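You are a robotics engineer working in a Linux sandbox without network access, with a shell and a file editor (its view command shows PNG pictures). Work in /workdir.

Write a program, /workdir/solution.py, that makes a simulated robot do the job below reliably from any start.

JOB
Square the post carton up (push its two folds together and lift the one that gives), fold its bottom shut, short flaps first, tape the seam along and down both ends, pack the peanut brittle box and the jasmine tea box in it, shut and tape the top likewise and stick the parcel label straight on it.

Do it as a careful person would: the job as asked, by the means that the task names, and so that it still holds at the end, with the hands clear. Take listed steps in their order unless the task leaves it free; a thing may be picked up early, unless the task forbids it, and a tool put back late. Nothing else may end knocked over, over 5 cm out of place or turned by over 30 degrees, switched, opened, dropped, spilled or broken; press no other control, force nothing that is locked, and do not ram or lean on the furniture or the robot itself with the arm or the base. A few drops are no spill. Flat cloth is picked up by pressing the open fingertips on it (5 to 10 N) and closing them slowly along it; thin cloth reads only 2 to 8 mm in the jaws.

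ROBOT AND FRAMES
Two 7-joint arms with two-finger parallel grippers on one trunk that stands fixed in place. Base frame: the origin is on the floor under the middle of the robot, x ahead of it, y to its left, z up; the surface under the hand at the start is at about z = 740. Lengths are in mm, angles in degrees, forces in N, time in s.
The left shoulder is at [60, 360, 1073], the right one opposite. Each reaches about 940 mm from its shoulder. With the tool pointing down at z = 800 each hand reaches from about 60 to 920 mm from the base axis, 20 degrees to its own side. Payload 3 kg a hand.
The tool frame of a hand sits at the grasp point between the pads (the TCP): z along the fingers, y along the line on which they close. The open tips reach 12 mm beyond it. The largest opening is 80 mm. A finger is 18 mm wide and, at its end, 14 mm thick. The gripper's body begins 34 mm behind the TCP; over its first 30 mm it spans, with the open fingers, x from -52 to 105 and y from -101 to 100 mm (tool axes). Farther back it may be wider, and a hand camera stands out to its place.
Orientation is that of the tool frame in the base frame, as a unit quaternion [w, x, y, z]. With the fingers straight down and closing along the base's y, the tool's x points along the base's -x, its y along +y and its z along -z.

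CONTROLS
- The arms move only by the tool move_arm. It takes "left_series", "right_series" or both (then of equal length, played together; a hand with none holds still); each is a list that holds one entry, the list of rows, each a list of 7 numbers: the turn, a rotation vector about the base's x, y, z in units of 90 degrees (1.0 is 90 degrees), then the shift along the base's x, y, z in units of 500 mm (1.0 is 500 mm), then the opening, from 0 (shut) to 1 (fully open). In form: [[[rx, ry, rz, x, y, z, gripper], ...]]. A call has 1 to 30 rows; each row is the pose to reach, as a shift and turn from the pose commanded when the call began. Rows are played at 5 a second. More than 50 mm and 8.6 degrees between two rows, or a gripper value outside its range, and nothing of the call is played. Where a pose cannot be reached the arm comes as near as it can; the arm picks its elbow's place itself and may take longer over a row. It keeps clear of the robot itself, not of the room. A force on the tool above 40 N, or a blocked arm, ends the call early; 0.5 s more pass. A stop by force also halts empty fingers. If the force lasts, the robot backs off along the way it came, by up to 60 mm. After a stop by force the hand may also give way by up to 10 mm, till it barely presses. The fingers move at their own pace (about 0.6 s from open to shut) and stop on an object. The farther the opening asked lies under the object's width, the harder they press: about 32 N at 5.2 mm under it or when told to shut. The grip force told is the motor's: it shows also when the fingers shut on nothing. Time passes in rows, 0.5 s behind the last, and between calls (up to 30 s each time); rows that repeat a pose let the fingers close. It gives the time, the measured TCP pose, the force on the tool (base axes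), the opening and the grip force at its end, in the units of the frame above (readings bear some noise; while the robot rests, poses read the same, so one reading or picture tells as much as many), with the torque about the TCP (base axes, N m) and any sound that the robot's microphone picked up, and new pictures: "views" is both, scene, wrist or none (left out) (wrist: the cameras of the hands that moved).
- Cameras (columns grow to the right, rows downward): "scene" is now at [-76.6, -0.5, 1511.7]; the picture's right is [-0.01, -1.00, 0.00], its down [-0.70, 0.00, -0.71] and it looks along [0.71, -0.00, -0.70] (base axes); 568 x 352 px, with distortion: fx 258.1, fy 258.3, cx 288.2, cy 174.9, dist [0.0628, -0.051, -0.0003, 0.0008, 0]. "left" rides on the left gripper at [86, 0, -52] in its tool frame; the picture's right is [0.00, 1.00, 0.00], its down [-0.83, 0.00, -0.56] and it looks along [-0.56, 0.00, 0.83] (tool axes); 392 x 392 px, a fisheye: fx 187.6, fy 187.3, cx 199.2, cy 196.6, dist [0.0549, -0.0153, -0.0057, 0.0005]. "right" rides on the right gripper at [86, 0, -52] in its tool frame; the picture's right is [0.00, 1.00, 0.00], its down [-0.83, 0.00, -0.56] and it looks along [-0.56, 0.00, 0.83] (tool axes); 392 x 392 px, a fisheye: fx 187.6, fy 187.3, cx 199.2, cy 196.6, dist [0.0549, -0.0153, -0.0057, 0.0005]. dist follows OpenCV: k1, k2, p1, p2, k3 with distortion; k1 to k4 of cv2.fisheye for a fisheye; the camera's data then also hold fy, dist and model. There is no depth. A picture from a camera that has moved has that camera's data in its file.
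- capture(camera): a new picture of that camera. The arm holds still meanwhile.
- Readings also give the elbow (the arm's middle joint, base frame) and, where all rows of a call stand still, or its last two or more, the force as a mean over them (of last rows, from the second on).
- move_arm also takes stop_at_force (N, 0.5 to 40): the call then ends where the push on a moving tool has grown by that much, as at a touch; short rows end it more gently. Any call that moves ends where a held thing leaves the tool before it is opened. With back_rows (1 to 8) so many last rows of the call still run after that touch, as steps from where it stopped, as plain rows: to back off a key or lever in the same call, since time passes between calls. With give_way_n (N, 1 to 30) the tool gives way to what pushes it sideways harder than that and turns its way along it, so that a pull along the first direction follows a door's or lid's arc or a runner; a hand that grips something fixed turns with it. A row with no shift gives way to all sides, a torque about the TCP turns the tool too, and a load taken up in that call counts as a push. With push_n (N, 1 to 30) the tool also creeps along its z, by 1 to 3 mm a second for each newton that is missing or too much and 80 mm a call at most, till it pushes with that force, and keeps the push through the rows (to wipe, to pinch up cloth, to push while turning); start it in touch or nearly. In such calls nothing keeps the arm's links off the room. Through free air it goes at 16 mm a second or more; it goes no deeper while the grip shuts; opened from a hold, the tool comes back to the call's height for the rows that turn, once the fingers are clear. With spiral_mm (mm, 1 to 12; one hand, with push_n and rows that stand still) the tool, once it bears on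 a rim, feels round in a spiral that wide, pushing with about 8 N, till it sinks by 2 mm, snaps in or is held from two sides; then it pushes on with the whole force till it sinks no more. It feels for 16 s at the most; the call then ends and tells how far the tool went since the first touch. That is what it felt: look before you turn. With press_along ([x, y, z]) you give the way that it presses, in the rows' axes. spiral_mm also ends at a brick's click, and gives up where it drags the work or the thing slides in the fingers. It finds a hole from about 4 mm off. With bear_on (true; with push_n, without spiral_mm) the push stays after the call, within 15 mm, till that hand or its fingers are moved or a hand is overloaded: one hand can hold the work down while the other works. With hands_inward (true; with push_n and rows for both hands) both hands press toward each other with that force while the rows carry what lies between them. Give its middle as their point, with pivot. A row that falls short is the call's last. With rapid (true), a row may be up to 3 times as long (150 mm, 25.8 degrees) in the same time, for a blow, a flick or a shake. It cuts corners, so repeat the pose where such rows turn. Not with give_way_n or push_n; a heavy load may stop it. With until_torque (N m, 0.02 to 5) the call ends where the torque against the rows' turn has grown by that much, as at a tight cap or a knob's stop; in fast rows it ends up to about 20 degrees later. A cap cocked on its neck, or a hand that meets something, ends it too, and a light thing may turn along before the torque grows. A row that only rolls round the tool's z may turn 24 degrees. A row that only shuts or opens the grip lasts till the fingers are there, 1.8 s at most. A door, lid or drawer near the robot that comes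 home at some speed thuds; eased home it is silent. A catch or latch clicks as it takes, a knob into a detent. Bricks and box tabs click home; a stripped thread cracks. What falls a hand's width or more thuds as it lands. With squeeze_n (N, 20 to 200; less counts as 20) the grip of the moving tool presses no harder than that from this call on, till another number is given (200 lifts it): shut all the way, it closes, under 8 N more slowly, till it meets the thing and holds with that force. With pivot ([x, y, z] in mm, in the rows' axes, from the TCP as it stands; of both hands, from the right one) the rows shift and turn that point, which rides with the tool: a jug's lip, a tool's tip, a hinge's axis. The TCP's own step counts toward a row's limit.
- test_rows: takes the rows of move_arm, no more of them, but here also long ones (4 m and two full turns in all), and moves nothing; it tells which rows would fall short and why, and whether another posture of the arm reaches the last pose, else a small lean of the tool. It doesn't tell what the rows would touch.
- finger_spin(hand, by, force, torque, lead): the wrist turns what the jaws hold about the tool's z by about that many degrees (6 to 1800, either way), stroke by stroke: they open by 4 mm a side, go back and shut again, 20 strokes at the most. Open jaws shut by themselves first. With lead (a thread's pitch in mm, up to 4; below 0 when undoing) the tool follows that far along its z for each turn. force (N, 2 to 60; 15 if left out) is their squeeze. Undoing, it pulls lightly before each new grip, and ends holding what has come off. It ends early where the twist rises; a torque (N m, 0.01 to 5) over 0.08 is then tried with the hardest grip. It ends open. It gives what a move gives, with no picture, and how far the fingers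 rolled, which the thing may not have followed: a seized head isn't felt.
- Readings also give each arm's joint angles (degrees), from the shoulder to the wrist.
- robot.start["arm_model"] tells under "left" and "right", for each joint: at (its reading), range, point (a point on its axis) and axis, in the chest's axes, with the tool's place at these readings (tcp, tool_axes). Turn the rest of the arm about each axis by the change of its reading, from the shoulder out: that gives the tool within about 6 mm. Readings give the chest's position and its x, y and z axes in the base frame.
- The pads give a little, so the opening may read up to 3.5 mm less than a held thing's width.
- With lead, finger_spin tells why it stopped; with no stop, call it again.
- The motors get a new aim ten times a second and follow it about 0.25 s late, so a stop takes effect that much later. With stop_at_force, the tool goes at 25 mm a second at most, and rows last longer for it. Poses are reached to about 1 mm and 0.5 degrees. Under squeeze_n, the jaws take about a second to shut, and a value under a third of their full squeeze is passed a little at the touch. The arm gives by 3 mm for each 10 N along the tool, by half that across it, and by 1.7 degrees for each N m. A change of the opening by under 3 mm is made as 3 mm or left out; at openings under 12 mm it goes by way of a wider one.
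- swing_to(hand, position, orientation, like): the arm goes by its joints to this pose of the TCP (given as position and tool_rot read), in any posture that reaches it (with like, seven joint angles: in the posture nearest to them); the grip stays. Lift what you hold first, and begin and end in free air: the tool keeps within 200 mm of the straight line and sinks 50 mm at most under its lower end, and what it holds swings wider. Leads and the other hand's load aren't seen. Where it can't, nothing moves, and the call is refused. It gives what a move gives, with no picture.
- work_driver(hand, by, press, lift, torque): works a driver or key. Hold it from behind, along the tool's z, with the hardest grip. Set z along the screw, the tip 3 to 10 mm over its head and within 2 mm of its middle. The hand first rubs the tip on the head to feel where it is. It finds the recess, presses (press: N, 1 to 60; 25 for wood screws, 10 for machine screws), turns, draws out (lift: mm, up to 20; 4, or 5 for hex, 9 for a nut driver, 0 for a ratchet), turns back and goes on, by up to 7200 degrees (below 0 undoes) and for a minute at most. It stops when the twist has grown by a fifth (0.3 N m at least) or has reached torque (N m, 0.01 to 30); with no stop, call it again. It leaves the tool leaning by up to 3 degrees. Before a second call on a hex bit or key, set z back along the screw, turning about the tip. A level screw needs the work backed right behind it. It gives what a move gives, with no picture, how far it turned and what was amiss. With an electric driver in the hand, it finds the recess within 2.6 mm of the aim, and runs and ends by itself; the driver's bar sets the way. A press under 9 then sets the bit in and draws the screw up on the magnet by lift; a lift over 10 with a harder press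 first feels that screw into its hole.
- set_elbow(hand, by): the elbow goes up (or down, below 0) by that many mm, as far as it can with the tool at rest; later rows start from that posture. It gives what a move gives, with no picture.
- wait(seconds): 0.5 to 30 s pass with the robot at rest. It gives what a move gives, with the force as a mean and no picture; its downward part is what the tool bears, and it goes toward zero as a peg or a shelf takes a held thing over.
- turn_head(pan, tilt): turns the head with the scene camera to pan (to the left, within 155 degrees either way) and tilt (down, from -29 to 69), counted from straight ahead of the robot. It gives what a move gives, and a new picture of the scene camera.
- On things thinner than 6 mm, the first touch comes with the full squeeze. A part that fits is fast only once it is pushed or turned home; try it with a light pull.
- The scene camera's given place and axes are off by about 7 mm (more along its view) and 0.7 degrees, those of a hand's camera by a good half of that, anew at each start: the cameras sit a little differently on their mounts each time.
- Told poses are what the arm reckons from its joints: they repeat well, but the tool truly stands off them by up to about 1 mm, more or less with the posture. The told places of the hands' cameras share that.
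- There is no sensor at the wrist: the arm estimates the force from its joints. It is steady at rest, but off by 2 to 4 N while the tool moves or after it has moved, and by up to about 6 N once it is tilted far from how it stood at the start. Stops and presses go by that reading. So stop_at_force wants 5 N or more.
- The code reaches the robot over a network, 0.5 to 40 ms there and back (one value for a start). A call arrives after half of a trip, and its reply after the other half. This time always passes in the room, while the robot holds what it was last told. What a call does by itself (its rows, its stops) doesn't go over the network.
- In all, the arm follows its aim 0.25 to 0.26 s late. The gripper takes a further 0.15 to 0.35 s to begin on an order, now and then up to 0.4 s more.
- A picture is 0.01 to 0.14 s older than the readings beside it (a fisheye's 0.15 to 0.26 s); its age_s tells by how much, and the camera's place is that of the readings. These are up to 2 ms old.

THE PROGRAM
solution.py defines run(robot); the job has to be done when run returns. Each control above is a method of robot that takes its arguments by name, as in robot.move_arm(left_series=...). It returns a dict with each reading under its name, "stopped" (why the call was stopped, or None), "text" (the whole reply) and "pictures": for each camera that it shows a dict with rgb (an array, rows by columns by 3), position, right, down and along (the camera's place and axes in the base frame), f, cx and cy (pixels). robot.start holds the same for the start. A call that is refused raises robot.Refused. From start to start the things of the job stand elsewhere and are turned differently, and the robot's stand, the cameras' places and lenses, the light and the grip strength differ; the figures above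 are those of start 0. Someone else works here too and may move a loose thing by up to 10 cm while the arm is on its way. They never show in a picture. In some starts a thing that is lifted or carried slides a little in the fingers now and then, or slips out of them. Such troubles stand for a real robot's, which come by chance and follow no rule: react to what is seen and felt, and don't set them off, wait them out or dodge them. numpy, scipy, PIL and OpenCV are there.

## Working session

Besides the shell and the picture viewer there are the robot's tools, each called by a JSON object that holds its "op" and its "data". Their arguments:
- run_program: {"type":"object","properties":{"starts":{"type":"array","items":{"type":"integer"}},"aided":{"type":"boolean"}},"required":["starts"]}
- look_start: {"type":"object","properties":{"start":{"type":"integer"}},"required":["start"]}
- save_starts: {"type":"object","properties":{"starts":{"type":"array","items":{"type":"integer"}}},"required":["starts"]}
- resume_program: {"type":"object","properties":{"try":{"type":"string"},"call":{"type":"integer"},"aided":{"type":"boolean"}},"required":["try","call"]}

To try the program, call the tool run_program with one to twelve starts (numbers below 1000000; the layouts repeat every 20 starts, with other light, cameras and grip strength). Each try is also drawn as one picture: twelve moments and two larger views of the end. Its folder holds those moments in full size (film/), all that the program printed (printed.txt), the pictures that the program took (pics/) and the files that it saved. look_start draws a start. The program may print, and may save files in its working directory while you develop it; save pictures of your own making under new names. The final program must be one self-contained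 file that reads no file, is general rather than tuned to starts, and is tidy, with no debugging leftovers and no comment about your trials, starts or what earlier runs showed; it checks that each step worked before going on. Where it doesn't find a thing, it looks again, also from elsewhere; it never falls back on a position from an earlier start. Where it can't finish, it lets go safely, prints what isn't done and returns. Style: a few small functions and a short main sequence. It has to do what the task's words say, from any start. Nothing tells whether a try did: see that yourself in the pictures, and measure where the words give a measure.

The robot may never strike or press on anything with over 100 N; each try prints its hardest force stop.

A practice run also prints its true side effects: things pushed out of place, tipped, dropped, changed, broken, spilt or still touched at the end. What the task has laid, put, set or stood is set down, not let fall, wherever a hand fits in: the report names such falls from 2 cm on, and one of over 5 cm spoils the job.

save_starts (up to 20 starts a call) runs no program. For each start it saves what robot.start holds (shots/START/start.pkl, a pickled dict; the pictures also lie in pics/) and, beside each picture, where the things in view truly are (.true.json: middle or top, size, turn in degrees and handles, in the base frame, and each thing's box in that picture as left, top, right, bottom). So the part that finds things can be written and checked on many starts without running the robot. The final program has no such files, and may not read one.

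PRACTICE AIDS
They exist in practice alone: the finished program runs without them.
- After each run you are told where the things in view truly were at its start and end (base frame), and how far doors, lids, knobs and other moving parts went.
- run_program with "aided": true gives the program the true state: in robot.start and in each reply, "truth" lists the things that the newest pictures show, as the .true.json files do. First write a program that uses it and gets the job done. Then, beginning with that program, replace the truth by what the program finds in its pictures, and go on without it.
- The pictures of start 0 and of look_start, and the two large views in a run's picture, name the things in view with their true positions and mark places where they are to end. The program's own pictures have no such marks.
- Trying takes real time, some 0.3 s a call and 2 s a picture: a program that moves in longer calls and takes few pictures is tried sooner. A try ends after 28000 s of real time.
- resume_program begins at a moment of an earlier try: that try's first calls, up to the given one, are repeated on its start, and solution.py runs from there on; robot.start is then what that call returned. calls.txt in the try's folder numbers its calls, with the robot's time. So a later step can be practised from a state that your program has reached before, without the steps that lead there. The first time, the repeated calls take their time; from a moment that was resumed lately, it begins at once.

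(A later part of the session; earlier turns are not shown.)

```bash
cd /workdir; ls; ls src dev; wc -l src/*; cat src/a_base.py src/b_types.py
```

```text
__pycache__
dev
pics
runs
shots
solution.py
src
start0
dev:
cam.py
crop.py
fl.py
k1.py
k2.py
k3.py
k4.py
kin.py
lay.py
lib0.py
lib1.py
mont.py
sq.py
t1.py
t2.py
t3.py
t4.py
t5.py
t6.py
tp.py

src:
a_base.py
b_types.py
d_steps.py
mk.sh
x_truth.py
z_dev.py
  173 src/a_base.py
   16 src/b_types.py
  340 src/d_steps.py
    1 src/mk.sh
   46 src/x_truth.py
   10 src/z_dev.py
  586 total
"""Squares up a post carton, shuts and tapes its bottom, packs it, shuts and tapes its top, and labels it.

Lengths are in mm and angles in degrees. A pose is (position, rotation matrix, opening in mm) of a hand.
"""
from collections import namedtuple

import cv2
import numpy as np
from scipy.optimize import least_squares
from scipy.spatial import cKDTree
from scipy.spatial.transform import Rotation

HANDS = ("left", "right")
X, Y, Z = np.eye(3)
TABLE = 740.0
BOARD = 3.5                         # thickness of the card
LENGTH, WIDTH, DEPTH = 220.0, 150.0, 101.0
FLAP = 75.0
END, SIDE = 111.5, 76.75            # from the carton's middle to the hinges of its short and long flaps
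SHORT_DROP = 4.0                    # the short flaps hinge that much nearer to the middle of the walls
TIP = 12.0                          # the fingertips reach that far beyond the TCP


class Failed(Exception):
    """A step did not work."""


# ---------------------------------------------------------------- geometry

def vec(*values):
    return np.array(values, float)


def unit(v):
    return np.asarray(v, float) / np.linalg.norm(v)


def sin(angle):
    return np.sin(np.radians(angle))


def cos(angle):
    return np.cos(np.radians(angle))


def turn(axis, angle):
    return Rotation.from_rotvec(unit(axis) * np.radians(angle)).as_matrix()


def heading(yaw):
    """The level directions along and to the left of a yaw."""
    return vec(cos(yaw), sin(yaw), 0), vec(-sin(yaw), cos(yaw), 0)


def tool(z, y):
    """The tool's rotation with the fingers along z, closing along y."""
    z = unit(z)
    y = unit(y - z * np.dot(y, z))
    return np.column_stack([np.cross(y, z), y, z])


def put(spot, rotation, point, opening=None):
    """The pose that puts a spot of the hand (tool frame) at a point."""
    return point - rotation @ vec(*spot), rotation, opening


def shifted(pose, shift):
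    return (pose[0] + shift, *pose[1:])


def opened(pose, opening):
    return pose[0], pose[1], opening


# ---------------------------------------------------------------- the arms

class Arms:
    """Plays waypoints on the robot and keeps track of what was commanded."""

    def __init__(self, robot):
        self.robot, self.state = robot, robot.start
        self.pose = {}
        for hand in HANDS:
            holding = self.state[hand + "_gripper_force"] > 5
            self.pose[hand] = (*self.measured(hand), 0.0 if holding else min(80.0, self.width(hand)))

    def measured(self, hand):
        w, x, y, z = self.state[hand + "_tool_rot"]
        return vec(*self.state[hand + "_position"]), Rotation.from_quat([x, y, z, w]).as_matrix()

    def width(self, hand):
        return self.state[hand + "_grip_width"]

    def force(self, hand):
        return vec(*self.state[hand + "_wrist_force"])

    def rows(self, waypoints, step, swivel):
        """Even rows through the waypoints; the hands pass theirs together."""
        now = {hand: self.pose[hand] for hand in waypoints}
        rows = {hand: [] for hand in waypoints}
        for k in range(max(map(len, waypoints.values()))):
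            legs = {}
            for hand, poses in waypoints.items():
                p, r, opening = poses[min(k, len(poses) - 1)]
                legs[hand] = p - now[hand][0], Rotation.from_matrix(r @ now[hand][1].T).as_rotvec(), opening
            count = max(max(np.linalg.norm(d) / step, np.degrees(np.linalg.norm(v)) / swivel) for d, v, _ in legs.values())
            for hand, (d, v, opening) in legs.items():
                p, r, before = now[hand]
                for t in np.linspace(0, 1, max(1, int(np.ceil(count))) + 1)[1:]:
                    now[hand] = p + d * t, Rotation.from_rotvec(v * t).as_matrix() @ r, before if opening is None else opening
                    rows[hand].append(now[hand])
        return rows

    def move(self, step=40.0, swivel=7.5, hold=0, left=None, right=None, **options):
        """Moves through a pose or a list of poses for each hand. Returns why it ended early, or None."""
        waypoints = {hand: poses if isinstance(poses, list) else [poses]
                     for hand, poses in zip(HANDS, (left, right)) if poses is not None}
        rows = {hand: r + r[-1:] * hold for hand, r in self.rows(waypoints, step, swivel).items()}
        for first in range(0, len(next(iter(rows.values()))), 30):
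            series = {}
            for hand in rows:
                p0, r0, _ = self.pose[hand]
                part = rows[hand][first:first + 30]
                series[hand + "_series"] = [[[*map(float, Rotation.from_matrix(r @ r0.T).as_rotvec() / (np.pi / 2)),
                                              *map(float, (p - p0) / 500), float(opening / 80)] for p, r, opening in part]]
                self.pose[hand] = part[-1]
            self.state = self.robot.move_arm(views="none", **series, **options)
            reason = self.state["stopped"] or next((v for k, v in self.state.items() if "out of reach" in k), None)
            if reason or "push_n" in options:
                for hand in HANDS if reason else rows:
                    self.pose[hand] = (*self.measured(hand), self.pose[hand][2])
            if reason:
                return reason
        return None

    def go(self, **arguments):
        """A move that has to reach its end."""
        reason = self.move(**arguments)
        if reason:
            raise Failed(reason)

    def rise(self, hand, height, **arguments):
        """Straight up to that height, unless the hand is higher."""
        if self.pose[hand][0][2] < height - 1:
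            self.go(**{hand: shifted(self.pose[hand], Z * (height - self.pose[hand][0][2]))}, **arguments)

    def touch(self, hand, pose, force=6):
        """Creeps toward the pose until the hand touches. Returns how far short of the pose that was."""
        reason = self.move(step=3, stop_at_force=force, **{hand: pose})
        if not reason or "force" not in reason:
            raise Failed(reason or "the %s hand touched nothing" % hand)
        return np.linalg.norm(self.pose[hand][0] - pose[0])

    def bear_down(self, hand, force):
        self.go(hold=8, push_n=force, press_along=[0, 0, -1], bear_on=True, **{hand: self.pose[hand]})

    def grip(self, hand, opening):
        self.go(hold=2, **{hand: opened(self.pose[hand], opening)})

    def swing(self, hand, pose, like):
        """Goes to the pose by the joints, in the posture nearest to the angles given."""
        if pose[2] is not None and pose[2] != self.pose[hand][2]:
            self.grip(hand, pose[2])
        x, y, z, w = map(float, Rotation.from_matrix(pose[1]).as_quat())
        self.state = self.robot.swing_to(hand=hand, position=[*map(float, pose[0])], orientation=[w, x, y, z], like=like)
        self.pose[hand] = (*self.measured(hand), self.pose[hand][2])
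        if self.state["stopped"]:
            raise Failed(self.state["stopped"])

    def picture(self, camera):
        return self.robot.capture(camera=camera)["pictures"][camera]


class Carton(namedtuple("Carton", "middle yaw hinge skew flaps", defaults=(90.0, (0.0, 0.0, 0.0, 0.0)))):
    """The standing carton: its middle on the floor plan, the yaw of its seam, the height of its long flaps' hinges,
    the angle between its walls, and how far the left, right, near and far flap are folded in."""

    @property
    def along(self):
        return heading(self.yaw)[0]

    @property
    def across(self):
        return heading(self.yaw)[1]

    def at(self, x, y, z):
        return self.middle + self.along * x + self.across * y + Z * (self.hinge + z)
```

```bash
cd /workdir; cat src/d_steps.py src/x_truth.py src/z_dev.py src/mk.sh
```

```text
# ---------------------------------------------------------------- moving about

DOWN = tool(-Z, Y)
CLEAR = 1090.0                      # at this height a hand is clear of everything on the table
PARKED = {"left": (vec(380, 330, 1120), DOWN, None), "right": (vec(380, -560, 1120), DOWN, None)}
POSTURE = {                         # joint angles that keep each task away from the joints' ends
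    "left parked": [-5, 0, 0, 135, 0, 45, 0], "right parked": [-30, 0, 0, 135, 0, 45, -30],
    "pinch": [80, 45, -10, 105, -115, 70, 68], "fold": [19, 42, 16, 96, 108, 61, -144],
    "hold seam": [89, 44, -39, 85, -21, 37, 78], "hold side": [43, 44, 0, 81, 59, 35, -91],
    "gun": [-14, 37, 6, 79, 82, 96, 61], "above": [0, 20, 10, 100, 0, 60, -70],
    "left clamp": [34, 43, 4, 93, 97, 44, -132], "right clamp": [4, 32, -23, 115, 70, 87, -149],
}


def park(arms, hand):
    arms.rise(hand, CLEAR)
    arms.swing(hand, PARKED[hand], POSTURE[hand + " parked"])


def leaning(along, angle):
    """Fingers down and closing along the carton; the hand leans to the right, which raises its camera."""
    return turn(along, angle) @ tool(-Z, along)


def from_side(along, side, pitch):
    """Pointing across the carton from its left (side 1) or right (-1), pitched down, the camera below."""
    return tool(-Z * sin(pitch) - np.cross(Z, along) * side * cos(pitch), along * side)


# ---------------------------------------------------------------- squaring up

def slide(arms, start, goal):
    """Drags the flat carton under two fingertips. A place is (middle, yaw)."""
    def hands(place, height):
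        ahead, left = heading(place[1])
        return {hand: (place[0] + left * side * 130 + Z * (TABLE + height), tool(-Z, ahead), 0)
                for hand, side in zip(HANDS, (1, -1))}
    arms.go(**hands(start, 120))
    arms.go(step=20, **hands(start, 32))
    arms.go(step=4, hold=2, **hands(start, 19))
    arms.go(step=8, swivel=2, hold=2, **hands(goal, 19))
    arms.go(step=20, **hands(goal, 120))


def square_up(arms, middle, yaw):
    """Pushes the folds together, lifts the right one and bends the walls past square so that they stay up."""
    ahead, left = heading(yaw)
    upright = tool(-Z, ahead)
    by_left = middle + left * 200 + Z * (TABLE + 14), upright, 0
    by_right = middle - left * 201 + Z * (TABLE + 15), upright, 0
    arms.go(left=shifted(by_left, Z * 90), right=shifted(by_right, Z * 90))
    arms.go(left=shifted(by_left, Z * 10), right=shifted(by_right, Z * 10), step=20)
    arms.go(left=by_left, right=by_right, step=4, hold=1)
    arms.touch("right", shifted(by_right, left * 40), 7)
    arms.go(left=shifted(by_left, -left * 12), right=shifted(arms.pose["right"], left * 12 + Z * 12), step=3, hold=2)

    def heel(angle):        # the left fold moves right as the walls rise, which makes room for the left hand
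        return middle + left * (191 - min(80, WIDTH * (1 - cos(angle)))) + Z * (TABLE + BOARD)

    def crest(angle):       # the right fold
        return heel(angle) - left * (LENGTH + WIDTH * cos(angle) + BOARD * sin(angle)) + Z * WIDTH * sin(angle)

    def stop(angle, press=0):           # beside the left fold
        lean = np.interp(angle, [42, 72], [0, 28])
        point = heel(angle) - left * (lean / 3 * cos(angle) - BOARD * sin(angle) + press) + Z * (lean / 3 * sin(angle) - 0.5)
        return put((-9, 0, TIP), turn(ahead, -lean) @ upright, point)

    def anchor(angle, press=0):         # on the foot of the left wall
        wall, outward = Z * sin(angle) - left * cos(angle), Z * cos(angle) + left * sin(angle)
        point = heel(angle) + wall * 12 + outward * (BOARD - press)
        return put((-9, 0, TIP), turn(ahead, -np.interp(angle, [42, 72], [0, 28])) @ upright, point)

    def lifter(angle, press=0):
        return put((9, 0, TIP), upright, crest(angle) + left * press - Z * 3)

    def fork(angle, press=0, away=0):   # the open fingers stand astride the right fold
        away += max(0, 14 * (np.tan(np.radians(max(0, angle - 90))) - np.tan(np.radians(12))))
        point = crest(angle) + left * (70 / cos(12) - away) + Z * (BOARD - press)
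        return put((0, 35, TIP), tool(left * sin(12) - Z * cos(12), left), point, 70)

    def squeeze(angle):
        return np.interp(angle, [8, 20, 40], [12, 3, 2])

    def weight(angle):
        return np.interp(angle, [16, 30, 62, 76, 100, 115], [0, -2, -2, 4, 4, 0])

    angles = [6, 8, 10, 13, 16, 20, 25, 30, 35, 40, 45, 50, 55, 58]
    arms.go(left=[stop(a, squeeze(a)) for a in angles], right=[lifter(a, squeeze(a)) for a in angles], step=7, hold=1)
    angles = np.linspace(52, 16, 8)
    arms.go(left=[stop(a) for a in angles], right=[lifter(a) for a in angles])
    arms.go(right=[lifter(16, -8), shifted(lifter(16, -8), Z * 90), shifted(fork(16, 0, 10), Z * 90), shifted(fork(16, 0, 10), Z * 30)])
    arms.go(right=[fork(16, 0, 10), fork(16)], step=6)
    arms.go(left=[shifted(stop(16), left * 2 + Z * 12), anchor(17, -3), anchor(17, 1)], step=6, hold=1)
    angles = np.r_[np.linspace(20, 55, 9), np.linspace(59, 78, 6)]
    arms.go(left=[anchor(a, 1.5) for a in angles], right=[fork(a, weight(a)) for a in angles], step=6, hold=1)
    angles = np.linspace(81, 93, 5)
    arms.go(left=[shifted(anchor(78, 1.5), left * 80 * (cos(78) - cos(a))) for a in angles],
            right=[fork(a, weight(a)) for a in angles], step=5, hold=1)
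    p, r, _ = arms.pose["left"]
    arms.go(left=[(p + left * 10 + Z * 40, r, 0), (p + left * 30 + Z * 130, upright, 0), (p + left * 150 + Z * 250, upright, 0)], step=30)
    for _ in range(2):
        arms.go(right=[fork(a, weight(a)) for a in np.linspace(96, 133, 10)], step=7, hold=10)
        arms.go(right=[fork(a, np.interp(a, [100, 130], [-2, 0])) for a in np.linspace(130, 92, 8)], hold=1)
    arms.go(right=[fork(a, np.interp(a, [84, 90], [-8, -4])) for a in np.linspace(90, 75, 6)] + [fork(75, -60, 10)], hold=1, step=10)


def stand_up(arms, eyes, middle, goal):
    """Takes the lying carton by its upper flap and stands it bottom up at the goal (middle, yaw)."""
    floor, yaw, skew = eyes.lying(middle)
    ahead, left = heading(yaw)
    edge = floor - left * WIDTH * cos(skew) - ahead * (DEPTH / 2 + FLAP) + Z * (TABLE + 5.5 + WIDTH * sin(skew))
    hold = tool(turn(Z, -15) @ ahead, Z)
    pinch = edge + ahead * 10, hold, 40
    arms.go(right=shifted(arms.pose["right"], -Y * 250))
    arms.swing("left", shifted(pinch, -hold[:, 2] * 60 + Y * 60 + Z * 80), POSTURE["pinch"])
    arms.go(left=[shifted(pinch, -hold[:, 2] * 45), pinch], step=15)
    arms.grip("left", 0)
    if not 1.5 < arms.width("left") < 7:
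        raise Failed("the flap is not in the fingers")
    along, across = heading(goal[1])
    quarter = goal[1] + 90 - yaw
    rim = goal[0] + across * SIDE - along * WIDTH / 2 * cos(skew) + Z * (TABLE + 2 * FLAP + DEPTH - 10)

    def tipped(point, angle, swung):
        return point, turn(Z, swung) @ turn(left, angle) @ hold, 0

    p = pinch[0]
    arms.go(left=[tipped(p + Z * 40, 0, 0), tipped(p + Z * 150 + left * 30, 25, 0), tipped(p + Z * 210 + left * 60, 60, 20),
                  tipped(rim + Z * 90, 90, quarter)])
    arms.go(left=tipped(rim + Z * 12, 90, quarter), step=20)
    arms.touch("left", tipped(rim - Z * 12, 90, quarter), 5)
    arms.grip("left", 32)
    park(arms, "left")


# ---------------------------------------------------------------- folding an end shut

def crease_short(arms, box, end):
    """Rolls a short flap (end 1: far, -1: near) over under a fingertip on its edge."""
    rotation = leaning(box.along, 20)

    def on_edge(angle, lift=0):
        point = box.at(end * (END - FLAP * sin(angle)), 10, FLAP * cos(angle) + 1.5 * sin(angle) - SHORT_DROP + lift)
        return put((-9, -end * 47, TIP), rotation, point, 80)

    arms.go(right=on_edge(0, 50))
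    arms.go(right=on_edge(0, 9), step=20)
    felt = arms.touch("right", on_edge(0, -10)) - 12
    arms.go(right=[on_edge(a, felt * cos(a)) for a in np.linspace(0, 93, 16)], hold=2)
    arms.go(right=[on_edge(a, felt * cos(a)) for a in np.linspace(93, 40, 6)] + [on_edge(37, 60)], hold=1)


def overbend_short(arms, box, end):
    """Presses a creased short flap into the carton, so that it springs back less."""
    rotation = tool(-Z * cos(10) - box.along * end * sin(10), box.along)

    def on_face(angle, lift=0):
        radius, spot = (43, 54) if angle < 80 else (29, 40)
        point = box.at(end * (END - radius * sin(angle) + 1.75 * cos(angle)), 0,
                       radius * cos(angle) + 1.75 * sin(angle) - SHORT_DROP + lift)
        return put((0, -end * spot, TIP), rotation, point, 80)

    arms.go(right=on_face(48, 100))
    arms.go(right=on_face(48, 6), step=20)
    arms.go(right=[on_face(a) for a in np.linspace(48, 126, 14)], hold=5)
    arms.go(right=[on_face(a) for a in np.linspace(126, 60, 10)], hold=1)
    arms.go(right=on_face(60, 110))


def fold_left_flap(arms, eyes, box):
    """The long flaps jam on raised short ones, so the right hand keeps those down until the left flap traps them."""
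    def on_shorts(lift):
        return put((-9, 0, TIP), leaning(box.along, 20), box.at(0, 4, lift - SHORT_DROP), 80)

    def on_edge(angle, lift=0, away=0):
        point = box.at(-92, SIDE - FLAP * sin(angle) + away, FLAP * cos(angle) + 1.75 * sin(angle) + lift)
        return put((9, 47, TIP - 10), from_side(box.along, 1, np.interp(angle, [45, 85], [0, 25])), point, 80)

    start = box.flaps[0]
    arms.swing("left", on_edge(start, 70, 90), POSTURE["fold"])
    box = eyes.standing(box)
    arms.go(right=on_shorts(130))
    arms.go(right=on_shorts(42), step=15)
    arms.go(right=on_shorts(1), step=5, hold=2)
    arms.go(left=[on_edge(start, 30), on_edge(start, 10)], step=20)
    felt = arms.touch("left", on_edge(start, -10)) - 12.5
    arms.go(left=[on_edge(a, np.interp(a, [15, 35], [felt, 0])) for a in np.arange(start, 44, 3)], hold=2)
    arms.go(right=[on_shorts(30), on_shorts(160)], step=12)
    arms.go(left=[on_edge(a) for a in np.linspace(45, 91, 12)], hold=2)
    arms.go(left=[on_edge(a) for a in np.linspace(90, 30, 9)] + [on_edge(30, 40, 40), on_edge(30, 120, 160)])


def fold_right_flap(arms, box):
    def on_edge(angle, lift=0):
        point = box.at(0, FLAP * sin(angle) - SIDE, FLAP * cos(angle) + 1.75 * sin(angle) + lift)
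        return put((np.interp(angle, [60, 90], [0, -3]), 0, TIP), leaning(box.along, 20), point, 80)

    start = box.flaps[1]
    arms.go(right=on_edge(start, 50))
    arms.go(right=on_edge(start, 12), step=15)
    felt = arms.touch("right", on_edge(start, -8)) - 11
    arms.go(right=[on_edge(a, np.interp(a, [15, 35, 80, 90], [felt, -1, 0, 2])) for a in np.arange(start, 91, 4)], hold=2)
    arms.go(right=[on_edge(a) for a in np.linspace(90, 30, 9)] + [on_edge(30, 80)])


def hold_seam(arms, eyes, box):
    """The left hand presses both long flaps shut at the near end."""
    def astride(lift, opening):
        return put((9, 0, TIP), tool(box.along * sin(50) - Z * cos(50), box.across), box.at(-85, 0, 1.75 + lift), opening)

    arms.swing("left", shifted(astride(130, 76), -box.along * 60), POSTURE["hold seam"])
    box = eyes.standing(box)
    arms.go(left=astride(80, 76))
    arms.go(left=astride(55, 76), step=15)
    arms.go(left=[astride(*a) for a in ((40, 70), (30, 56), (20, 46), (10, 40), (2, 40), (-5, 40))], step=4, hold=2)
    arms.bear_down("left", 22)
    return box


def shut(arms, eyes, box):
    for fold in crease_short, overbend_short:
        for end in -1, 1:
            box = eyes.standing(box)
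            fold(arms, box, end)
    fold_left_flap(arms, eyes, box)
    box = eyes.standing(box)
    fold_right_flap(arms, box)
    return eyes.standing(hold_seam(arms, eyes, box))


# ---------------------------------------------------------------- taping

GRIP, ROLLER = vec(-42, -17, 0), vec(141.5, -50.5, 0)   # in the gun's frame: x to its head, z up as it lies


def take_gun(arms, eyes):
    arms.rise("right", CLEAR)
    centre, yaw = eyes.gun()
    grasp = centre + turn(Z, yaw) @ GRIP, turn(Z, yaw) @ DOWN, 50
    arms.go(right=[(grasp[0] * vec(1, 1, 0) + Z * 1000, *grasp[1:]), shifted(grasp, Z * 60)])
    arms.go(right=grasp, step=15)
    arms.grip("right", 0)
    arms.rise("right", 880, step=25)
    if not 18 < arms.width("right") < 26:
        raise Failed("the gun is not in the fingers")
    return grasp


def put_gun_back(arms, grasp):
    grasp = opened(grasp, 0)
    arms.go(right=(grasp[0] * vec(1, 1, 0) + Z * 1000, *grasp[1:]), step=25, swivel=5)
    arms.go(right=shifted(grasp, Z * 12), step=20)
    arms.move(right=shifted(grasp, -Z * 3), step=3, stop_at_force=6)
    arms.grip("right", 50)
    arms.rise("right", CLEAR)


def gun_at(box, x, z, slope):
    """The right hand's pose with the roller's axis at that place and the gun pointing at that slope."""
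    head = -box.along * cos(slope) + Z * sin(slope)
    gun = np.column_stack([head, np.cross(-box.across, head), -box.across])
    return box.at(x, 0, z) + gun @ (GRIP - ROLLER), gun @ DOWN, 0


def hold_side(arms, box):
    """The left hand leaves the seam to the gun and bears on the flap beside it."""
    def beside(lift):
        return put((9, 0, TIP), from_side(box.along, 1, 45), box.at(10, 60, 1.75 + lift), 80)

    held = arms.pose["left"]
    arms.go(left=[shifted(held, Z * 20 - box.along * 20), shifted(held, Z * 90 - box.along * 60 + box.across * 140)], step=20)
    arms.swing("left", shifted(beside(70), box.across * 90), POSTURE["hold side"])
    arms.go(left=beside(10), step=20)
    arms.go(left=beside(-5), step=2, hold=1)
    arms.bear_down("left", 24)


def tape(arms, eyes, box):
    """Up the far wall, along the seam, down the near wall, and cut. The gun gives sideways, so the roller's path
    lies inside the carton's outline, except round the near corner, where it would jam."""
    grasp = take_gun(arms, eyes)
    arms.go(right=shifted(gun_at(box, 100, -52, -100), -box.across * 160), step=25, swivel=6)
    arms.go(right=[shifted(gun_at(box, 138, -52, -100), -box.across * 130), gun_at(box, 138, -52, -100)], step=20)
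    arms.go(right=gun_at(box, 115, -52, -100), step=3, hold=3)
    arms.go(right=[gun_at(box, 115, -4, -100), gun_at(box, 114, 5, -101), gun_at(box, 109, 10, -104), gun_at(box, 100, 10.5, -109),
                   gun_at(box, 70, 9, -118)], step=4, swivel=2, hold=1)
    hold_side(arms, box)
    arms.go(right=[gun_at(box, 0, 6, -130), gun_at(box, -95, 5, -137), gun_at(box, -108, 8, -139)], step=5, swivel=2, hold=1)
    arms.go(right=[gun_at(box, -113 - 14 * sin(a), 12 * cos(a) + 1, -140 - a / 13) for a in np.linspace(15, 90, 6)]
            + [gun_at(box, -128, -8, -147), gun_at(box, -117, -9, -147)], step=3, hold=2)
    arms.go(right=gun_at(box, -117, -58, -147), step=3, hold=1)
    note(arms, "near wall")
    arms.go(right=[gun_at(box, -121, -58, -138), gun_at(box, -123, -58, -127)], swivel=1.5, hold=1)
    note(arms, "cut")
    arms.go(right=shifted(arms.pose["right"], -box.along * 30), step=4)
    arms.go(right=[shifted(gun_at(box, -150, -30, -115), -box.across * 140)], step=20, swivel=5)
    put_gun_back(arms, grasp)
    arms.go(left=shifted(arms.pose["left"], Z * 60 + box.across * 40), step=20)


# ---------------------------------------------------------------- turning over

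def turn_over(arms, eyes, box, goal):
    """Clamps the long walls between the hands and rolls the carton end over end onto the goal (middle, yaw)."""
    def hands(place, height, pitch, roll=0, gap=-7.0):
        along, across = heading(place[1])
        edge = 9 * min(1, pitch / 5) * (1 if roll else -1)
        return {hand: put((edge, 0, TIP), turn(across, -roll) @ from_side(along, side, -pitch if roll == 180 else pitch),
                          place[0] + across * side * (WIDTH / 2 + BOARD + gap) + Z * height, 80)
                for hand, side in zip(HANDS, (1, -1))}

    def through(poses):
        return {hand: [p[hand] for p in poses] for hand in HANDS}

    low = TABLE + 108
    arms.rise("left", box.hinge + 100)
    box = eyes.standing(box)
    here = box.middle, box.yaw
    for hand, pose in hands(here, low + 160, 48, gap=90).items():
        arms.swing(hand, pose, POSTURE[hand + " clamp"])
    arms.go(step=25, **through([hands(here, low + 90, 48, gap=25), hands(here, low, 48, gap=15)]))
    arms.go(step=2, hold=2, **hands(here, low, 48))
    note(arms, "clamp")
    arms.go(step=5, hold=1, **hands(here, low + 30, 48))
    note(arms, "lift")
    arms.go(step=10, swivel=4, **through([hands(here, low + 90, a) for a in (30, 15, 5, 0)]))
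    note(arms, "up")
    arms.go(swivel=6, **through([hands(here, low + 90, 0, a) for a in (60, 120, 180)]))
    note(arms, "rolled")
    down = TABLE + box.hinge + 1.75 - low
    arms.go(step=10, swivel=4, **through([hands(here, low + 90, a, 180) for a in (5, 15, 30)] + [hands(goal, down + 50, 48, 180), hands(goal, down + 8, 48, 180)]))
    arms.go(step=2, hold=2, **hands(goal, down, 48, 180))
    note(arms, "down")
    arms.go(step=3, **hands(goal, down, 48, 180, 12))
    arms.go(**through([hands(goal, down + 40, 48, 180, 30), hands(goal, down + 230, 48, 180, 90)]))
    for hand in HANDS:
        park(arms, hand)
    return Carton(*goal, TABLE + 1.75 + DEPTH)


np.set_printoptions(precision=1, suppress=True, linewidth=160)
import json as _json
def note(arms,tag):
    s=arms.state; arms.picture('scene'); g=fresh().get('post carton inside',{}); print(' ',tag,g.get('top'),g.get('yaw'),'#%d'%NC[0],'FL',arms.force('left'),'FR',arms.force('right'),'MR',s['right_moment'],'w',s['right_grip_width'],*[v for k,v in s.items() if 'sound' in k])
NC=[0]; TRUTH={}; LOG=[]
class Spy:
    def __init__(s,r):
        s.r=r; s.start=r.start; s.Refused=r.Refused
        for t in r.start.get('truth') or []: TRUTH[t['name']]=t
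    def __getattr__(s,n):
        def f(**k):
            NC[0]+=1; r=getattr(s.r,n)(**k)
            for t in r.get('truth') or []: TRUTH[t['name']]=dict(t,call=NC[0])
            return r
        return f
def fresh(): return {n:t for n,t in TRUTH.items() if t.get('call',0)>=NC[0]-1}
def true_box(T,hinge):
    F=vec(1,1,0); P=lambda n: vec(*T['post carton '+n]['centre'])*F
    w=[T[n]['now'] if 'back' not in n else 180-T[n]['now'] for n in('post carton left wall','post carton right wall','post carton back wall') if n in T]
    w=w[0] if w else 89.3
    g=T['post carton inside']; ax,lt=heading(g['yaw']); c=vec(*g['top'])*F
    if 'post carton' in T: c=vec(*T['post carton']['centre'])*F; sg=np.sign((vec(*g['top'])-c)@lt); c=c+turn(Z,sg*w)@ax*75+lt*sg*1.75
    yaw=(g['yaw']+90)%180-90; e='bottom' if hinge>900 else 'top'; ax,lt=heading(yaw); fl=[None]*4
    for n,t in T.items():
        if n.endswith(e+' flap'):
            d=vec(*t['centre'])*F-c; k=(0 if d@lt>0 else 1) if ('front' in n or 'back' in n) else (3 if d@ax>0 else 2); fl[k]=t['now']
    return Carton(c,yaw,hinge,w,tuple(fl))
class TrueEyes:
    def __init__(s,arms): s.arms=arms
    def snap(s,hand='right'):
        s.arms.picture('scene'); s.arms.picture(hand); return fresh()
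    def above(s,middle,yaw,top):
        ax,lt=heading(yaw); s.arms.rise('right',top+40)
        s.arms.go(right=(middle-lt*70+Z*(top+140),leaning(ax,20),80),hold=2)
    def flat(s):
        g=TRUTH['post carton']; yaw=g['yaw']+90; return vec(*g['centre'][:2],0)-heading(yaw)[1]*75,yaw
    def lying(s,m):
        s.above(m,0,900); T=s.snap(); g=TRUTH['post carton']
        w=[T[n]['now'] if 'back' not in n else 180-T[n]['now'] for n in('post carton left wall','post carton right wall','post carton back wall') if n in T][0]
        print('lying #%d'%NC[0],g['centre'],g['yaw']+90,w); return vec(*g['centre'][:2],0),g['yaw']+90,w
    def standing(s,box):
        s.above(box.middle,box.yaw,box.hinge+75); T=s.snap(); b=true_box(T,box.hinge)
        b=b._replace(flaps=tuple(o if f is None else f for f,o in zip(b.flaps,box.flaps)))
        print('box #%d'%NC[0],b.middle[:2],b.yaw,round(b.skew,1),b.flaps); return b
    def gun(s):
        s.arms.picture('scene'); g=TRUTH['red tape gun']; return vec(*g['centre']),g['yaw']
def run(robot):
    arms=Arms(Spy(robot)); eyes=TrueEyes(arms)
    box=Carton(vec(584,-246.3,0),1.,917.)
    def hands(height,pitch,gap,w):
        return {hand: put((-9*(pitch>0), 0, TIP), from_side(box.along, side, pitch), box.middle + box.across * side * (WIDTH / 2 + BOARD + gap) + Z * height, w) for hand, side in zip(HANDS, (1, -1))}
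    def z(): arms.picture('scene'); return fresh()['post carton inside']['top'][2]
    for pitch,w,gap in ((40,80,-13),(40,0,-7),(20,80,-7),(8,80,-7),(0,80,-7),(0,0,-7)):
        arms.go(step=25,hold=2,**hands(875,pitch,12,w)); arms.go(step=3,hold=1,**hands(875,pitch,gap,w))
        arms.go(step=5,**hands(895,pitch,gap,w)); a=z(); robot.wait(seconds=3); print(pitch,w,gap,arms.force('left'),arms.force('right'),a,z())
        arms.go(step=5,**hands(876,pitch,gap,w)); arms.go(step=5,**hands(876,pitch,12,w))
cd /workdir/src; cat a_base.py b_types.py d_steps.py x_truth.py z_dev.py > ../solution.py; python3 -m py_compile ../solution.py
```

```bash
cd /workdir; cat dev/kin.py dev/k4.py dev/cam.py dev/lay.py dev/mont.py dev/crop.py; tail -30 runs/050_start39/calls.txt | cut -c1-200; ls runs
```

```text
import numpy as np, pickle
from scipy.spatial.transform import Rotation as Rot
def _rot(a,t):
    K=np.array([[0,-a[2],a[1]],[a[2],0,-a[0]],[-a[1],a[0],0]]); return np.eye(3)+np.sin(t)*K+(1-np.cos(t))*K@K
class Arm:
    def __init__(s,start,h):
        m=start['arm_model'][h]; A=np.array(start['chest axes']).T; c=np.array(start['chest position'])
        s.at=np.array(m['at']); s.lim=np.array(m['range']); s.pt=np.array(m['point'])@A.T+c; s.ax=np.array(m['axis'])@A.T
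        s.ax/=np.linalg.norm(s.ax,axis=1,keepdims=True); s.tcp=A@np.array(m['tcp'])+c; s.R0=Rot.from_matrix(A@np.array(m['tool_axes']).T).as_matrix()
    def fk(s,q):
        R=np.eye(3); t=np.zeros(3); P=[];Ax=[]
        for i in range(7):
            p=R@s.pt[i]+t; a=R@s.ax[i]; P.append(p); Ax.append(a)
            M=_rot(a,np.radians(q[i]-s.at[i])); R=M@R; t=M@(t-p)+p
        return R@s.tcp+t,R@s.R0,np.array(P),np.array(Ax)
    def ik(s,p,R,q,n=60,gain=.3):
        q=np.array(q,float); mid=s.lim.mean(1); half=(s.lim[:,1]-s.lim[:,0])/2
        for k in range(n):
            pp,RR,P,A=s.fk(q); e=np.r_[(p-pp)/300,Rot.from_matrix(R@RR.T).as_rotvec()]
            J=np.vstack([np.cross(A,pp-P).T/300,A.T])
            Jp=J.T@np.linalg.inv(J@J.T+1e-3*np.eye(6)); z=-gain*((q-mid)/half)**7*(k<n-8)
            dq=Jp@e+(np.eye(7)-Jp@J)@z; dq*=min(1,.3/(np.abs(dq).max()+1e-12))
            q=np.clip(q+np.degrees(dq),s.lim[:,0],s.lim[:,1])
        pp,RR,P,A=s.fk(q)
        return q,np.linalg.norm(p-pp)+np.degrees(Rot.from_matrix(R@RR.T).magnitude())*3
    def margin(s,q): return min((q-s.lim[:,0]).min(),(s.lim[:,1]-q).min())
def arms(st=19):
    d=pickle.load(open(f'/workdir/shots/{st}/start.pkl','rb')); return {h:Arm(d,h) for h in('left','right')}
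from scipy.spatial.transform import Slerp
def follow(arm,poses,q):
    """min joint margin & max error along waypoints"""
    q,e=arm.ik(*poses[0],q); Q=[q]; m=arm.margin(q); E=e
    for (p0,R0),(p1,R1) in zip(poses,poses[1:]):
        rv=Rot.from_matrix(R1@R0.T).as_rotvec(); n=max(2,int(np.degrees(np.linalg.norm(rv))/12),int(np.linalg.norm(p1-p0)/60))
        for t in np.linspace(0,1,n+1)[1:]:
            q,e=arm.ik(p0+(p1-p0)*t,Rot.from_rotvec(rv*t).as_matrix()@R0,q,n=16); m=min(m,arm.margin(q)); E=max(E,e)
        Q.append(q)
    return m,E,Q
def best(arm,poses,n=14,seed=0,top=1):
    rng=np.random.default_rng(seed); out=[]
    for i in range(n):
        q0=[rng.uniform(-90,90),rng.uniform(10,70),rng.uniform(-30,30),100,rng.uniform(-140,140),rng.uniform(40,120),rng.uniform(-180,90)]
        q,e=arm.ik(*poses[0],q0)
        if e>3: continue
        m,E,Q=follow(arm,poses,q)
        if E<6: out.append((m,Q))
    out.sort(key=lambda x:-x[0]); return out[:top]
import sys; sys.path.insert(0,'/workdir/dev')
exec(open('/workdir/src/a_base.py').read()); exec(open('/workdir/src/b_types.py').read()); exec(open('/workdir/src/d_steps.py').read())
from kin import *
A=arms(19)
def rep(n,h,P,k=8,top=1):
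    r=best(A[h],[p[:2] for p in P],n=k,top=top)
    if not r: print('  ',n,h,'NONE')
    for m,Q in r: print('  ',n,h[0],int(m),[int(x) for x in Q[0]],[int(x) for x in Q[-1]])
if __name__=='__main__':
  for W,yaw in((vec(585,-245,0),0),(vec(560,-200,0),5),(vec(590,-180,0),-8)):
    print(W[:2],yaw); b=Carton(W,yaw,917.); ax,lt=b.along,b.across
    for h,s in zip(HANDS,(1,-1)):
        R=tool(-lt*s,-ax*s); P=b.at(-60,s*90,-25)
        rep('tip',h,[(P+Z*100+lt*s*40,R),(P,R),(P+Z*100+ax*50,turn(lt,45)@R),(P+Z*22+ax*100,turn(lt,90)@R),(P+Z*130+ax*100+lt*s*40,turn(lt,90)@R)])
    hold=tool(turn(Z,-15)@ax,Z); p=b.at(-105,0,48)
    rep('pinch','left',[(p-ax*50,hold),(p,hold),(p+Z*130+ax*100,turn(lt,50)@hold),(b.at(111,0,-13),turn(lt,90)@hold)])
    b=b._replace(hinge=843.)
    R=turn(ax,-28)@tool(-Z,-ax); rep('pack','left',[(b.at(0,-15,z),R) for z in(150,-65)],14,2)
    for h,s in zip(HANDS,(1,-1)): rep('spread',h,[(b.at(0,s*y,z),from_side(ax,s,60)) for y,z in((60,150),(60,65),(125,35))])
import numpy as np, cv2, json
def load(path):
    path=path.replace('.png',''); d=json.load(open(path+'.json')); d={k:(np.array(v) if isinstance(v,list) else v) for k,v in d.items()}
    d['rgb']=cv2.imread(path+'.png')[...,::-1].copy(); return d
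def project(c,P):
    P=np.asarray(P,float)-c['position']; x,y,z=P@c['right'],P@c['down'],P@c['along']; k=c['dist']
    if c['model']=='fisheye':
        r=np.hypot(x,y)+1e-9; t=np.arctan2(r,z); t2=t*t; s=t*(1+t2*(k[0]+t2*(k[1]+t2*(k[2]+t2*k[3]))))/r; u,v=x*s,y*s
    else:
        x,y=x/z,y/z; r2=x*x+y*y; s=1+r2*(k[0]+r2*(k[1]+r2*k[4])); u=x*s+2*k[2]*x*y+k[3]*(r2+2*x*x); v=y*s+k[2]*(r2+2*y*y)+2*k[3]*x*y
    return np.stack([u*c['f']+c['cx'],v*c['fy']+c['cy']],-1)
def ray(c,uv):
    uv=np.asarray(uv,float).reshape(-1,1,2); K=np.array([[c['f'],0,c['cx']],[0,c['fy'],c['cy']],[0,0,1]])
    n=(cv2.fisheye.undistortPoints(uv,K,np.array(c['dist'],float)) if c['model']=='fisheye' else cv2.undistortPoints(uv,K,np.array(c['dist'],float))).reshape(-1,2)
    d=n[:,:1]*c['right']+n[:,1:]*c['down']+c['along']; return d/np.linalg.norm(d,axis=1,keepdims=True)
def rectify(c,o,a,b,ar,br,res=1.0,grid=0):
    """plane o + a*A + b*B; a -> columns, b -> rows upward"""
    A=np.arange(ar[0],ar[1],res); B=np.arange(br[1],br[0],-res)
    P=o+A[None,:,None]*a+B[:,None,None]*b; uv=project(c,P).astype(np.float32)
    im=cv2.remap(c['rgb'],uv[...,0],uv[...,1],cv2.INTER_CUBIC)
    if grid:
        ov=im.copy()
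        for g in range(int(np.ceil(ar[0]/grid))*grid,int(ar[1]),grid):
            x=int(round((g-ar[0])/res)); cv2.line(ov,(x,0),(x,im.shape[0]),(0,255,255),1)
        for g in range(int(np.ceil(br[0]/grid))*grid,int(br[1]),grid):
            y=int(round((br[1]-g)/res)); cv2.line(ov,(0,y),(im.shape[1],y),(0,255,255),1)
        im=cv2.addWeighted(im,.75,ov,.25,0)
        for g in range(int(np.ceil(ar[0]/grid))*grid,int(ar[1]),grid): cv2.putText(im,str(g),(int((g-ar[0])/res),12),0,.35,(255,255,0))
        for g in range(int(np.ceil(br[0]/grid))*grid,int(br[1]),grid): cv2.putText(im,str(g),(0,int((br[1]-g)/res)),0,.35,(255,255,0))
    return im
def save(p,im): cv2.imwrite(p,np.ascontiguousarray(im[...,::-1]))
def gam(im,g=.6): return (255*(im/255.)**g).astype(np.uint8)
import json,numpy as np
def layouts():
    out=[]
    for s in range(20):
        T={}
        for c in('scene','left','right'):
            try:
                for t in json.load(open(f'/workdir/shots/{s}/pics/000_{c}.true.json'))['things']: T[t['name']]=t
            except Exception as e: pass
        out.append(T)
    return out
import sys
from PIL import Image
# mont.py out cols scale rot files...
out,cols,sc,rot=sys.argv[1],int(sys.argv[2]),float(sys.argv[3]),int(sys.argv[4]); fs=sys.argv[5:]
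ims=[Image.open(f).convert('RGB') for f in fs]
ims=[(i.rotate(rot) if i.width==i.height else i) for i in ims]
ims=[i.resize((int(i.width*sc),int(i.height*sc)),Image.LANCZOS) for i in ims]
w=max(i.width for i in ims);h=max(i.height for i in ims)
M=Image.new('RGB',(w*cols,h*((len(ims)+cols-1)//cols)))
for k,i in enumerate(ims): M.paste(i,((k%cols)*w,(k//cols)*h))
M.save(out)
import sys
from PIL import Image
# crop.py out cols scale x0 y0 x1 y1 files...
out,cols,sc=sys.argv[1],int(sys.argv[2]),float(sys.argv[3]); box=tuple(map(int,sys.argv[4:8])); fs=sys.argv[8:]
ims=[Image.open(f).convert('RGB').crop(box) for f in fs]
ims=[i.resize((int(i.width*sc),int(i.height*sc)),Image.LANCZOS) for i in ims]
w,h=ims[0].size
M=Image.new('RGB',(w*cols,h*((len(ims)+cols-1)//cols)))
for k,i in enumerate(ims): M.paste(i,((k%cols)*w,(k//cols)*h))
M.save(out)
128 287.5 s move_arm
129 292.6 s move_arm
130 295.5 s move_arm
131 297.3 s move_arm
132 298.8 s move_arm
133 301.1 s move_arm
134 302.5 s move_arm
135 303.2 s move_arm
136 306.9 s move_arm
137 306.9 s capture
138 306.9 s capture
139 308.2 s swing_to
140 314.0 s swing_to
141 315.3 s move_arm
142 316.6 s move_arm
143 316.6 s capture
144 320.0 s move_arm
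145 320.0 s capture
146 320.0 s capture
147 320.0 s capture
148 321.5 s move_arm
149 321.6 s capture
150 323.3 s move_arm
151 323.3 s capture
152 325.2 s move_arm
153 325.2 s capture
154 327.8 s move_arm
155 327.8 s capture
156 327.8 s capture
157 327.8 s capture
002_start4
003_start4
004_start4
005_start19
006_start19
007_start19
008_start19
009_start19
010_start19
011_start19
012_start19
013_start19
014_start19
015_start19
016_start19
017_start19
018_start19
019_start19
020_start19
021_start19
022_start19
023_start19
024_start19
025_start19
026_start19
027_start19
028_start19
029_start19
030_start19
031_start19
032_start19
033_start19
034_start19
035_start19
036_start19
037_start19
038_start19
039_start19
040_start19
041_start19
042_start39
043_start39
044_start39
045_start39
046_start39
047_start39
048_start39
049_start39
050_start39
051_start39
```

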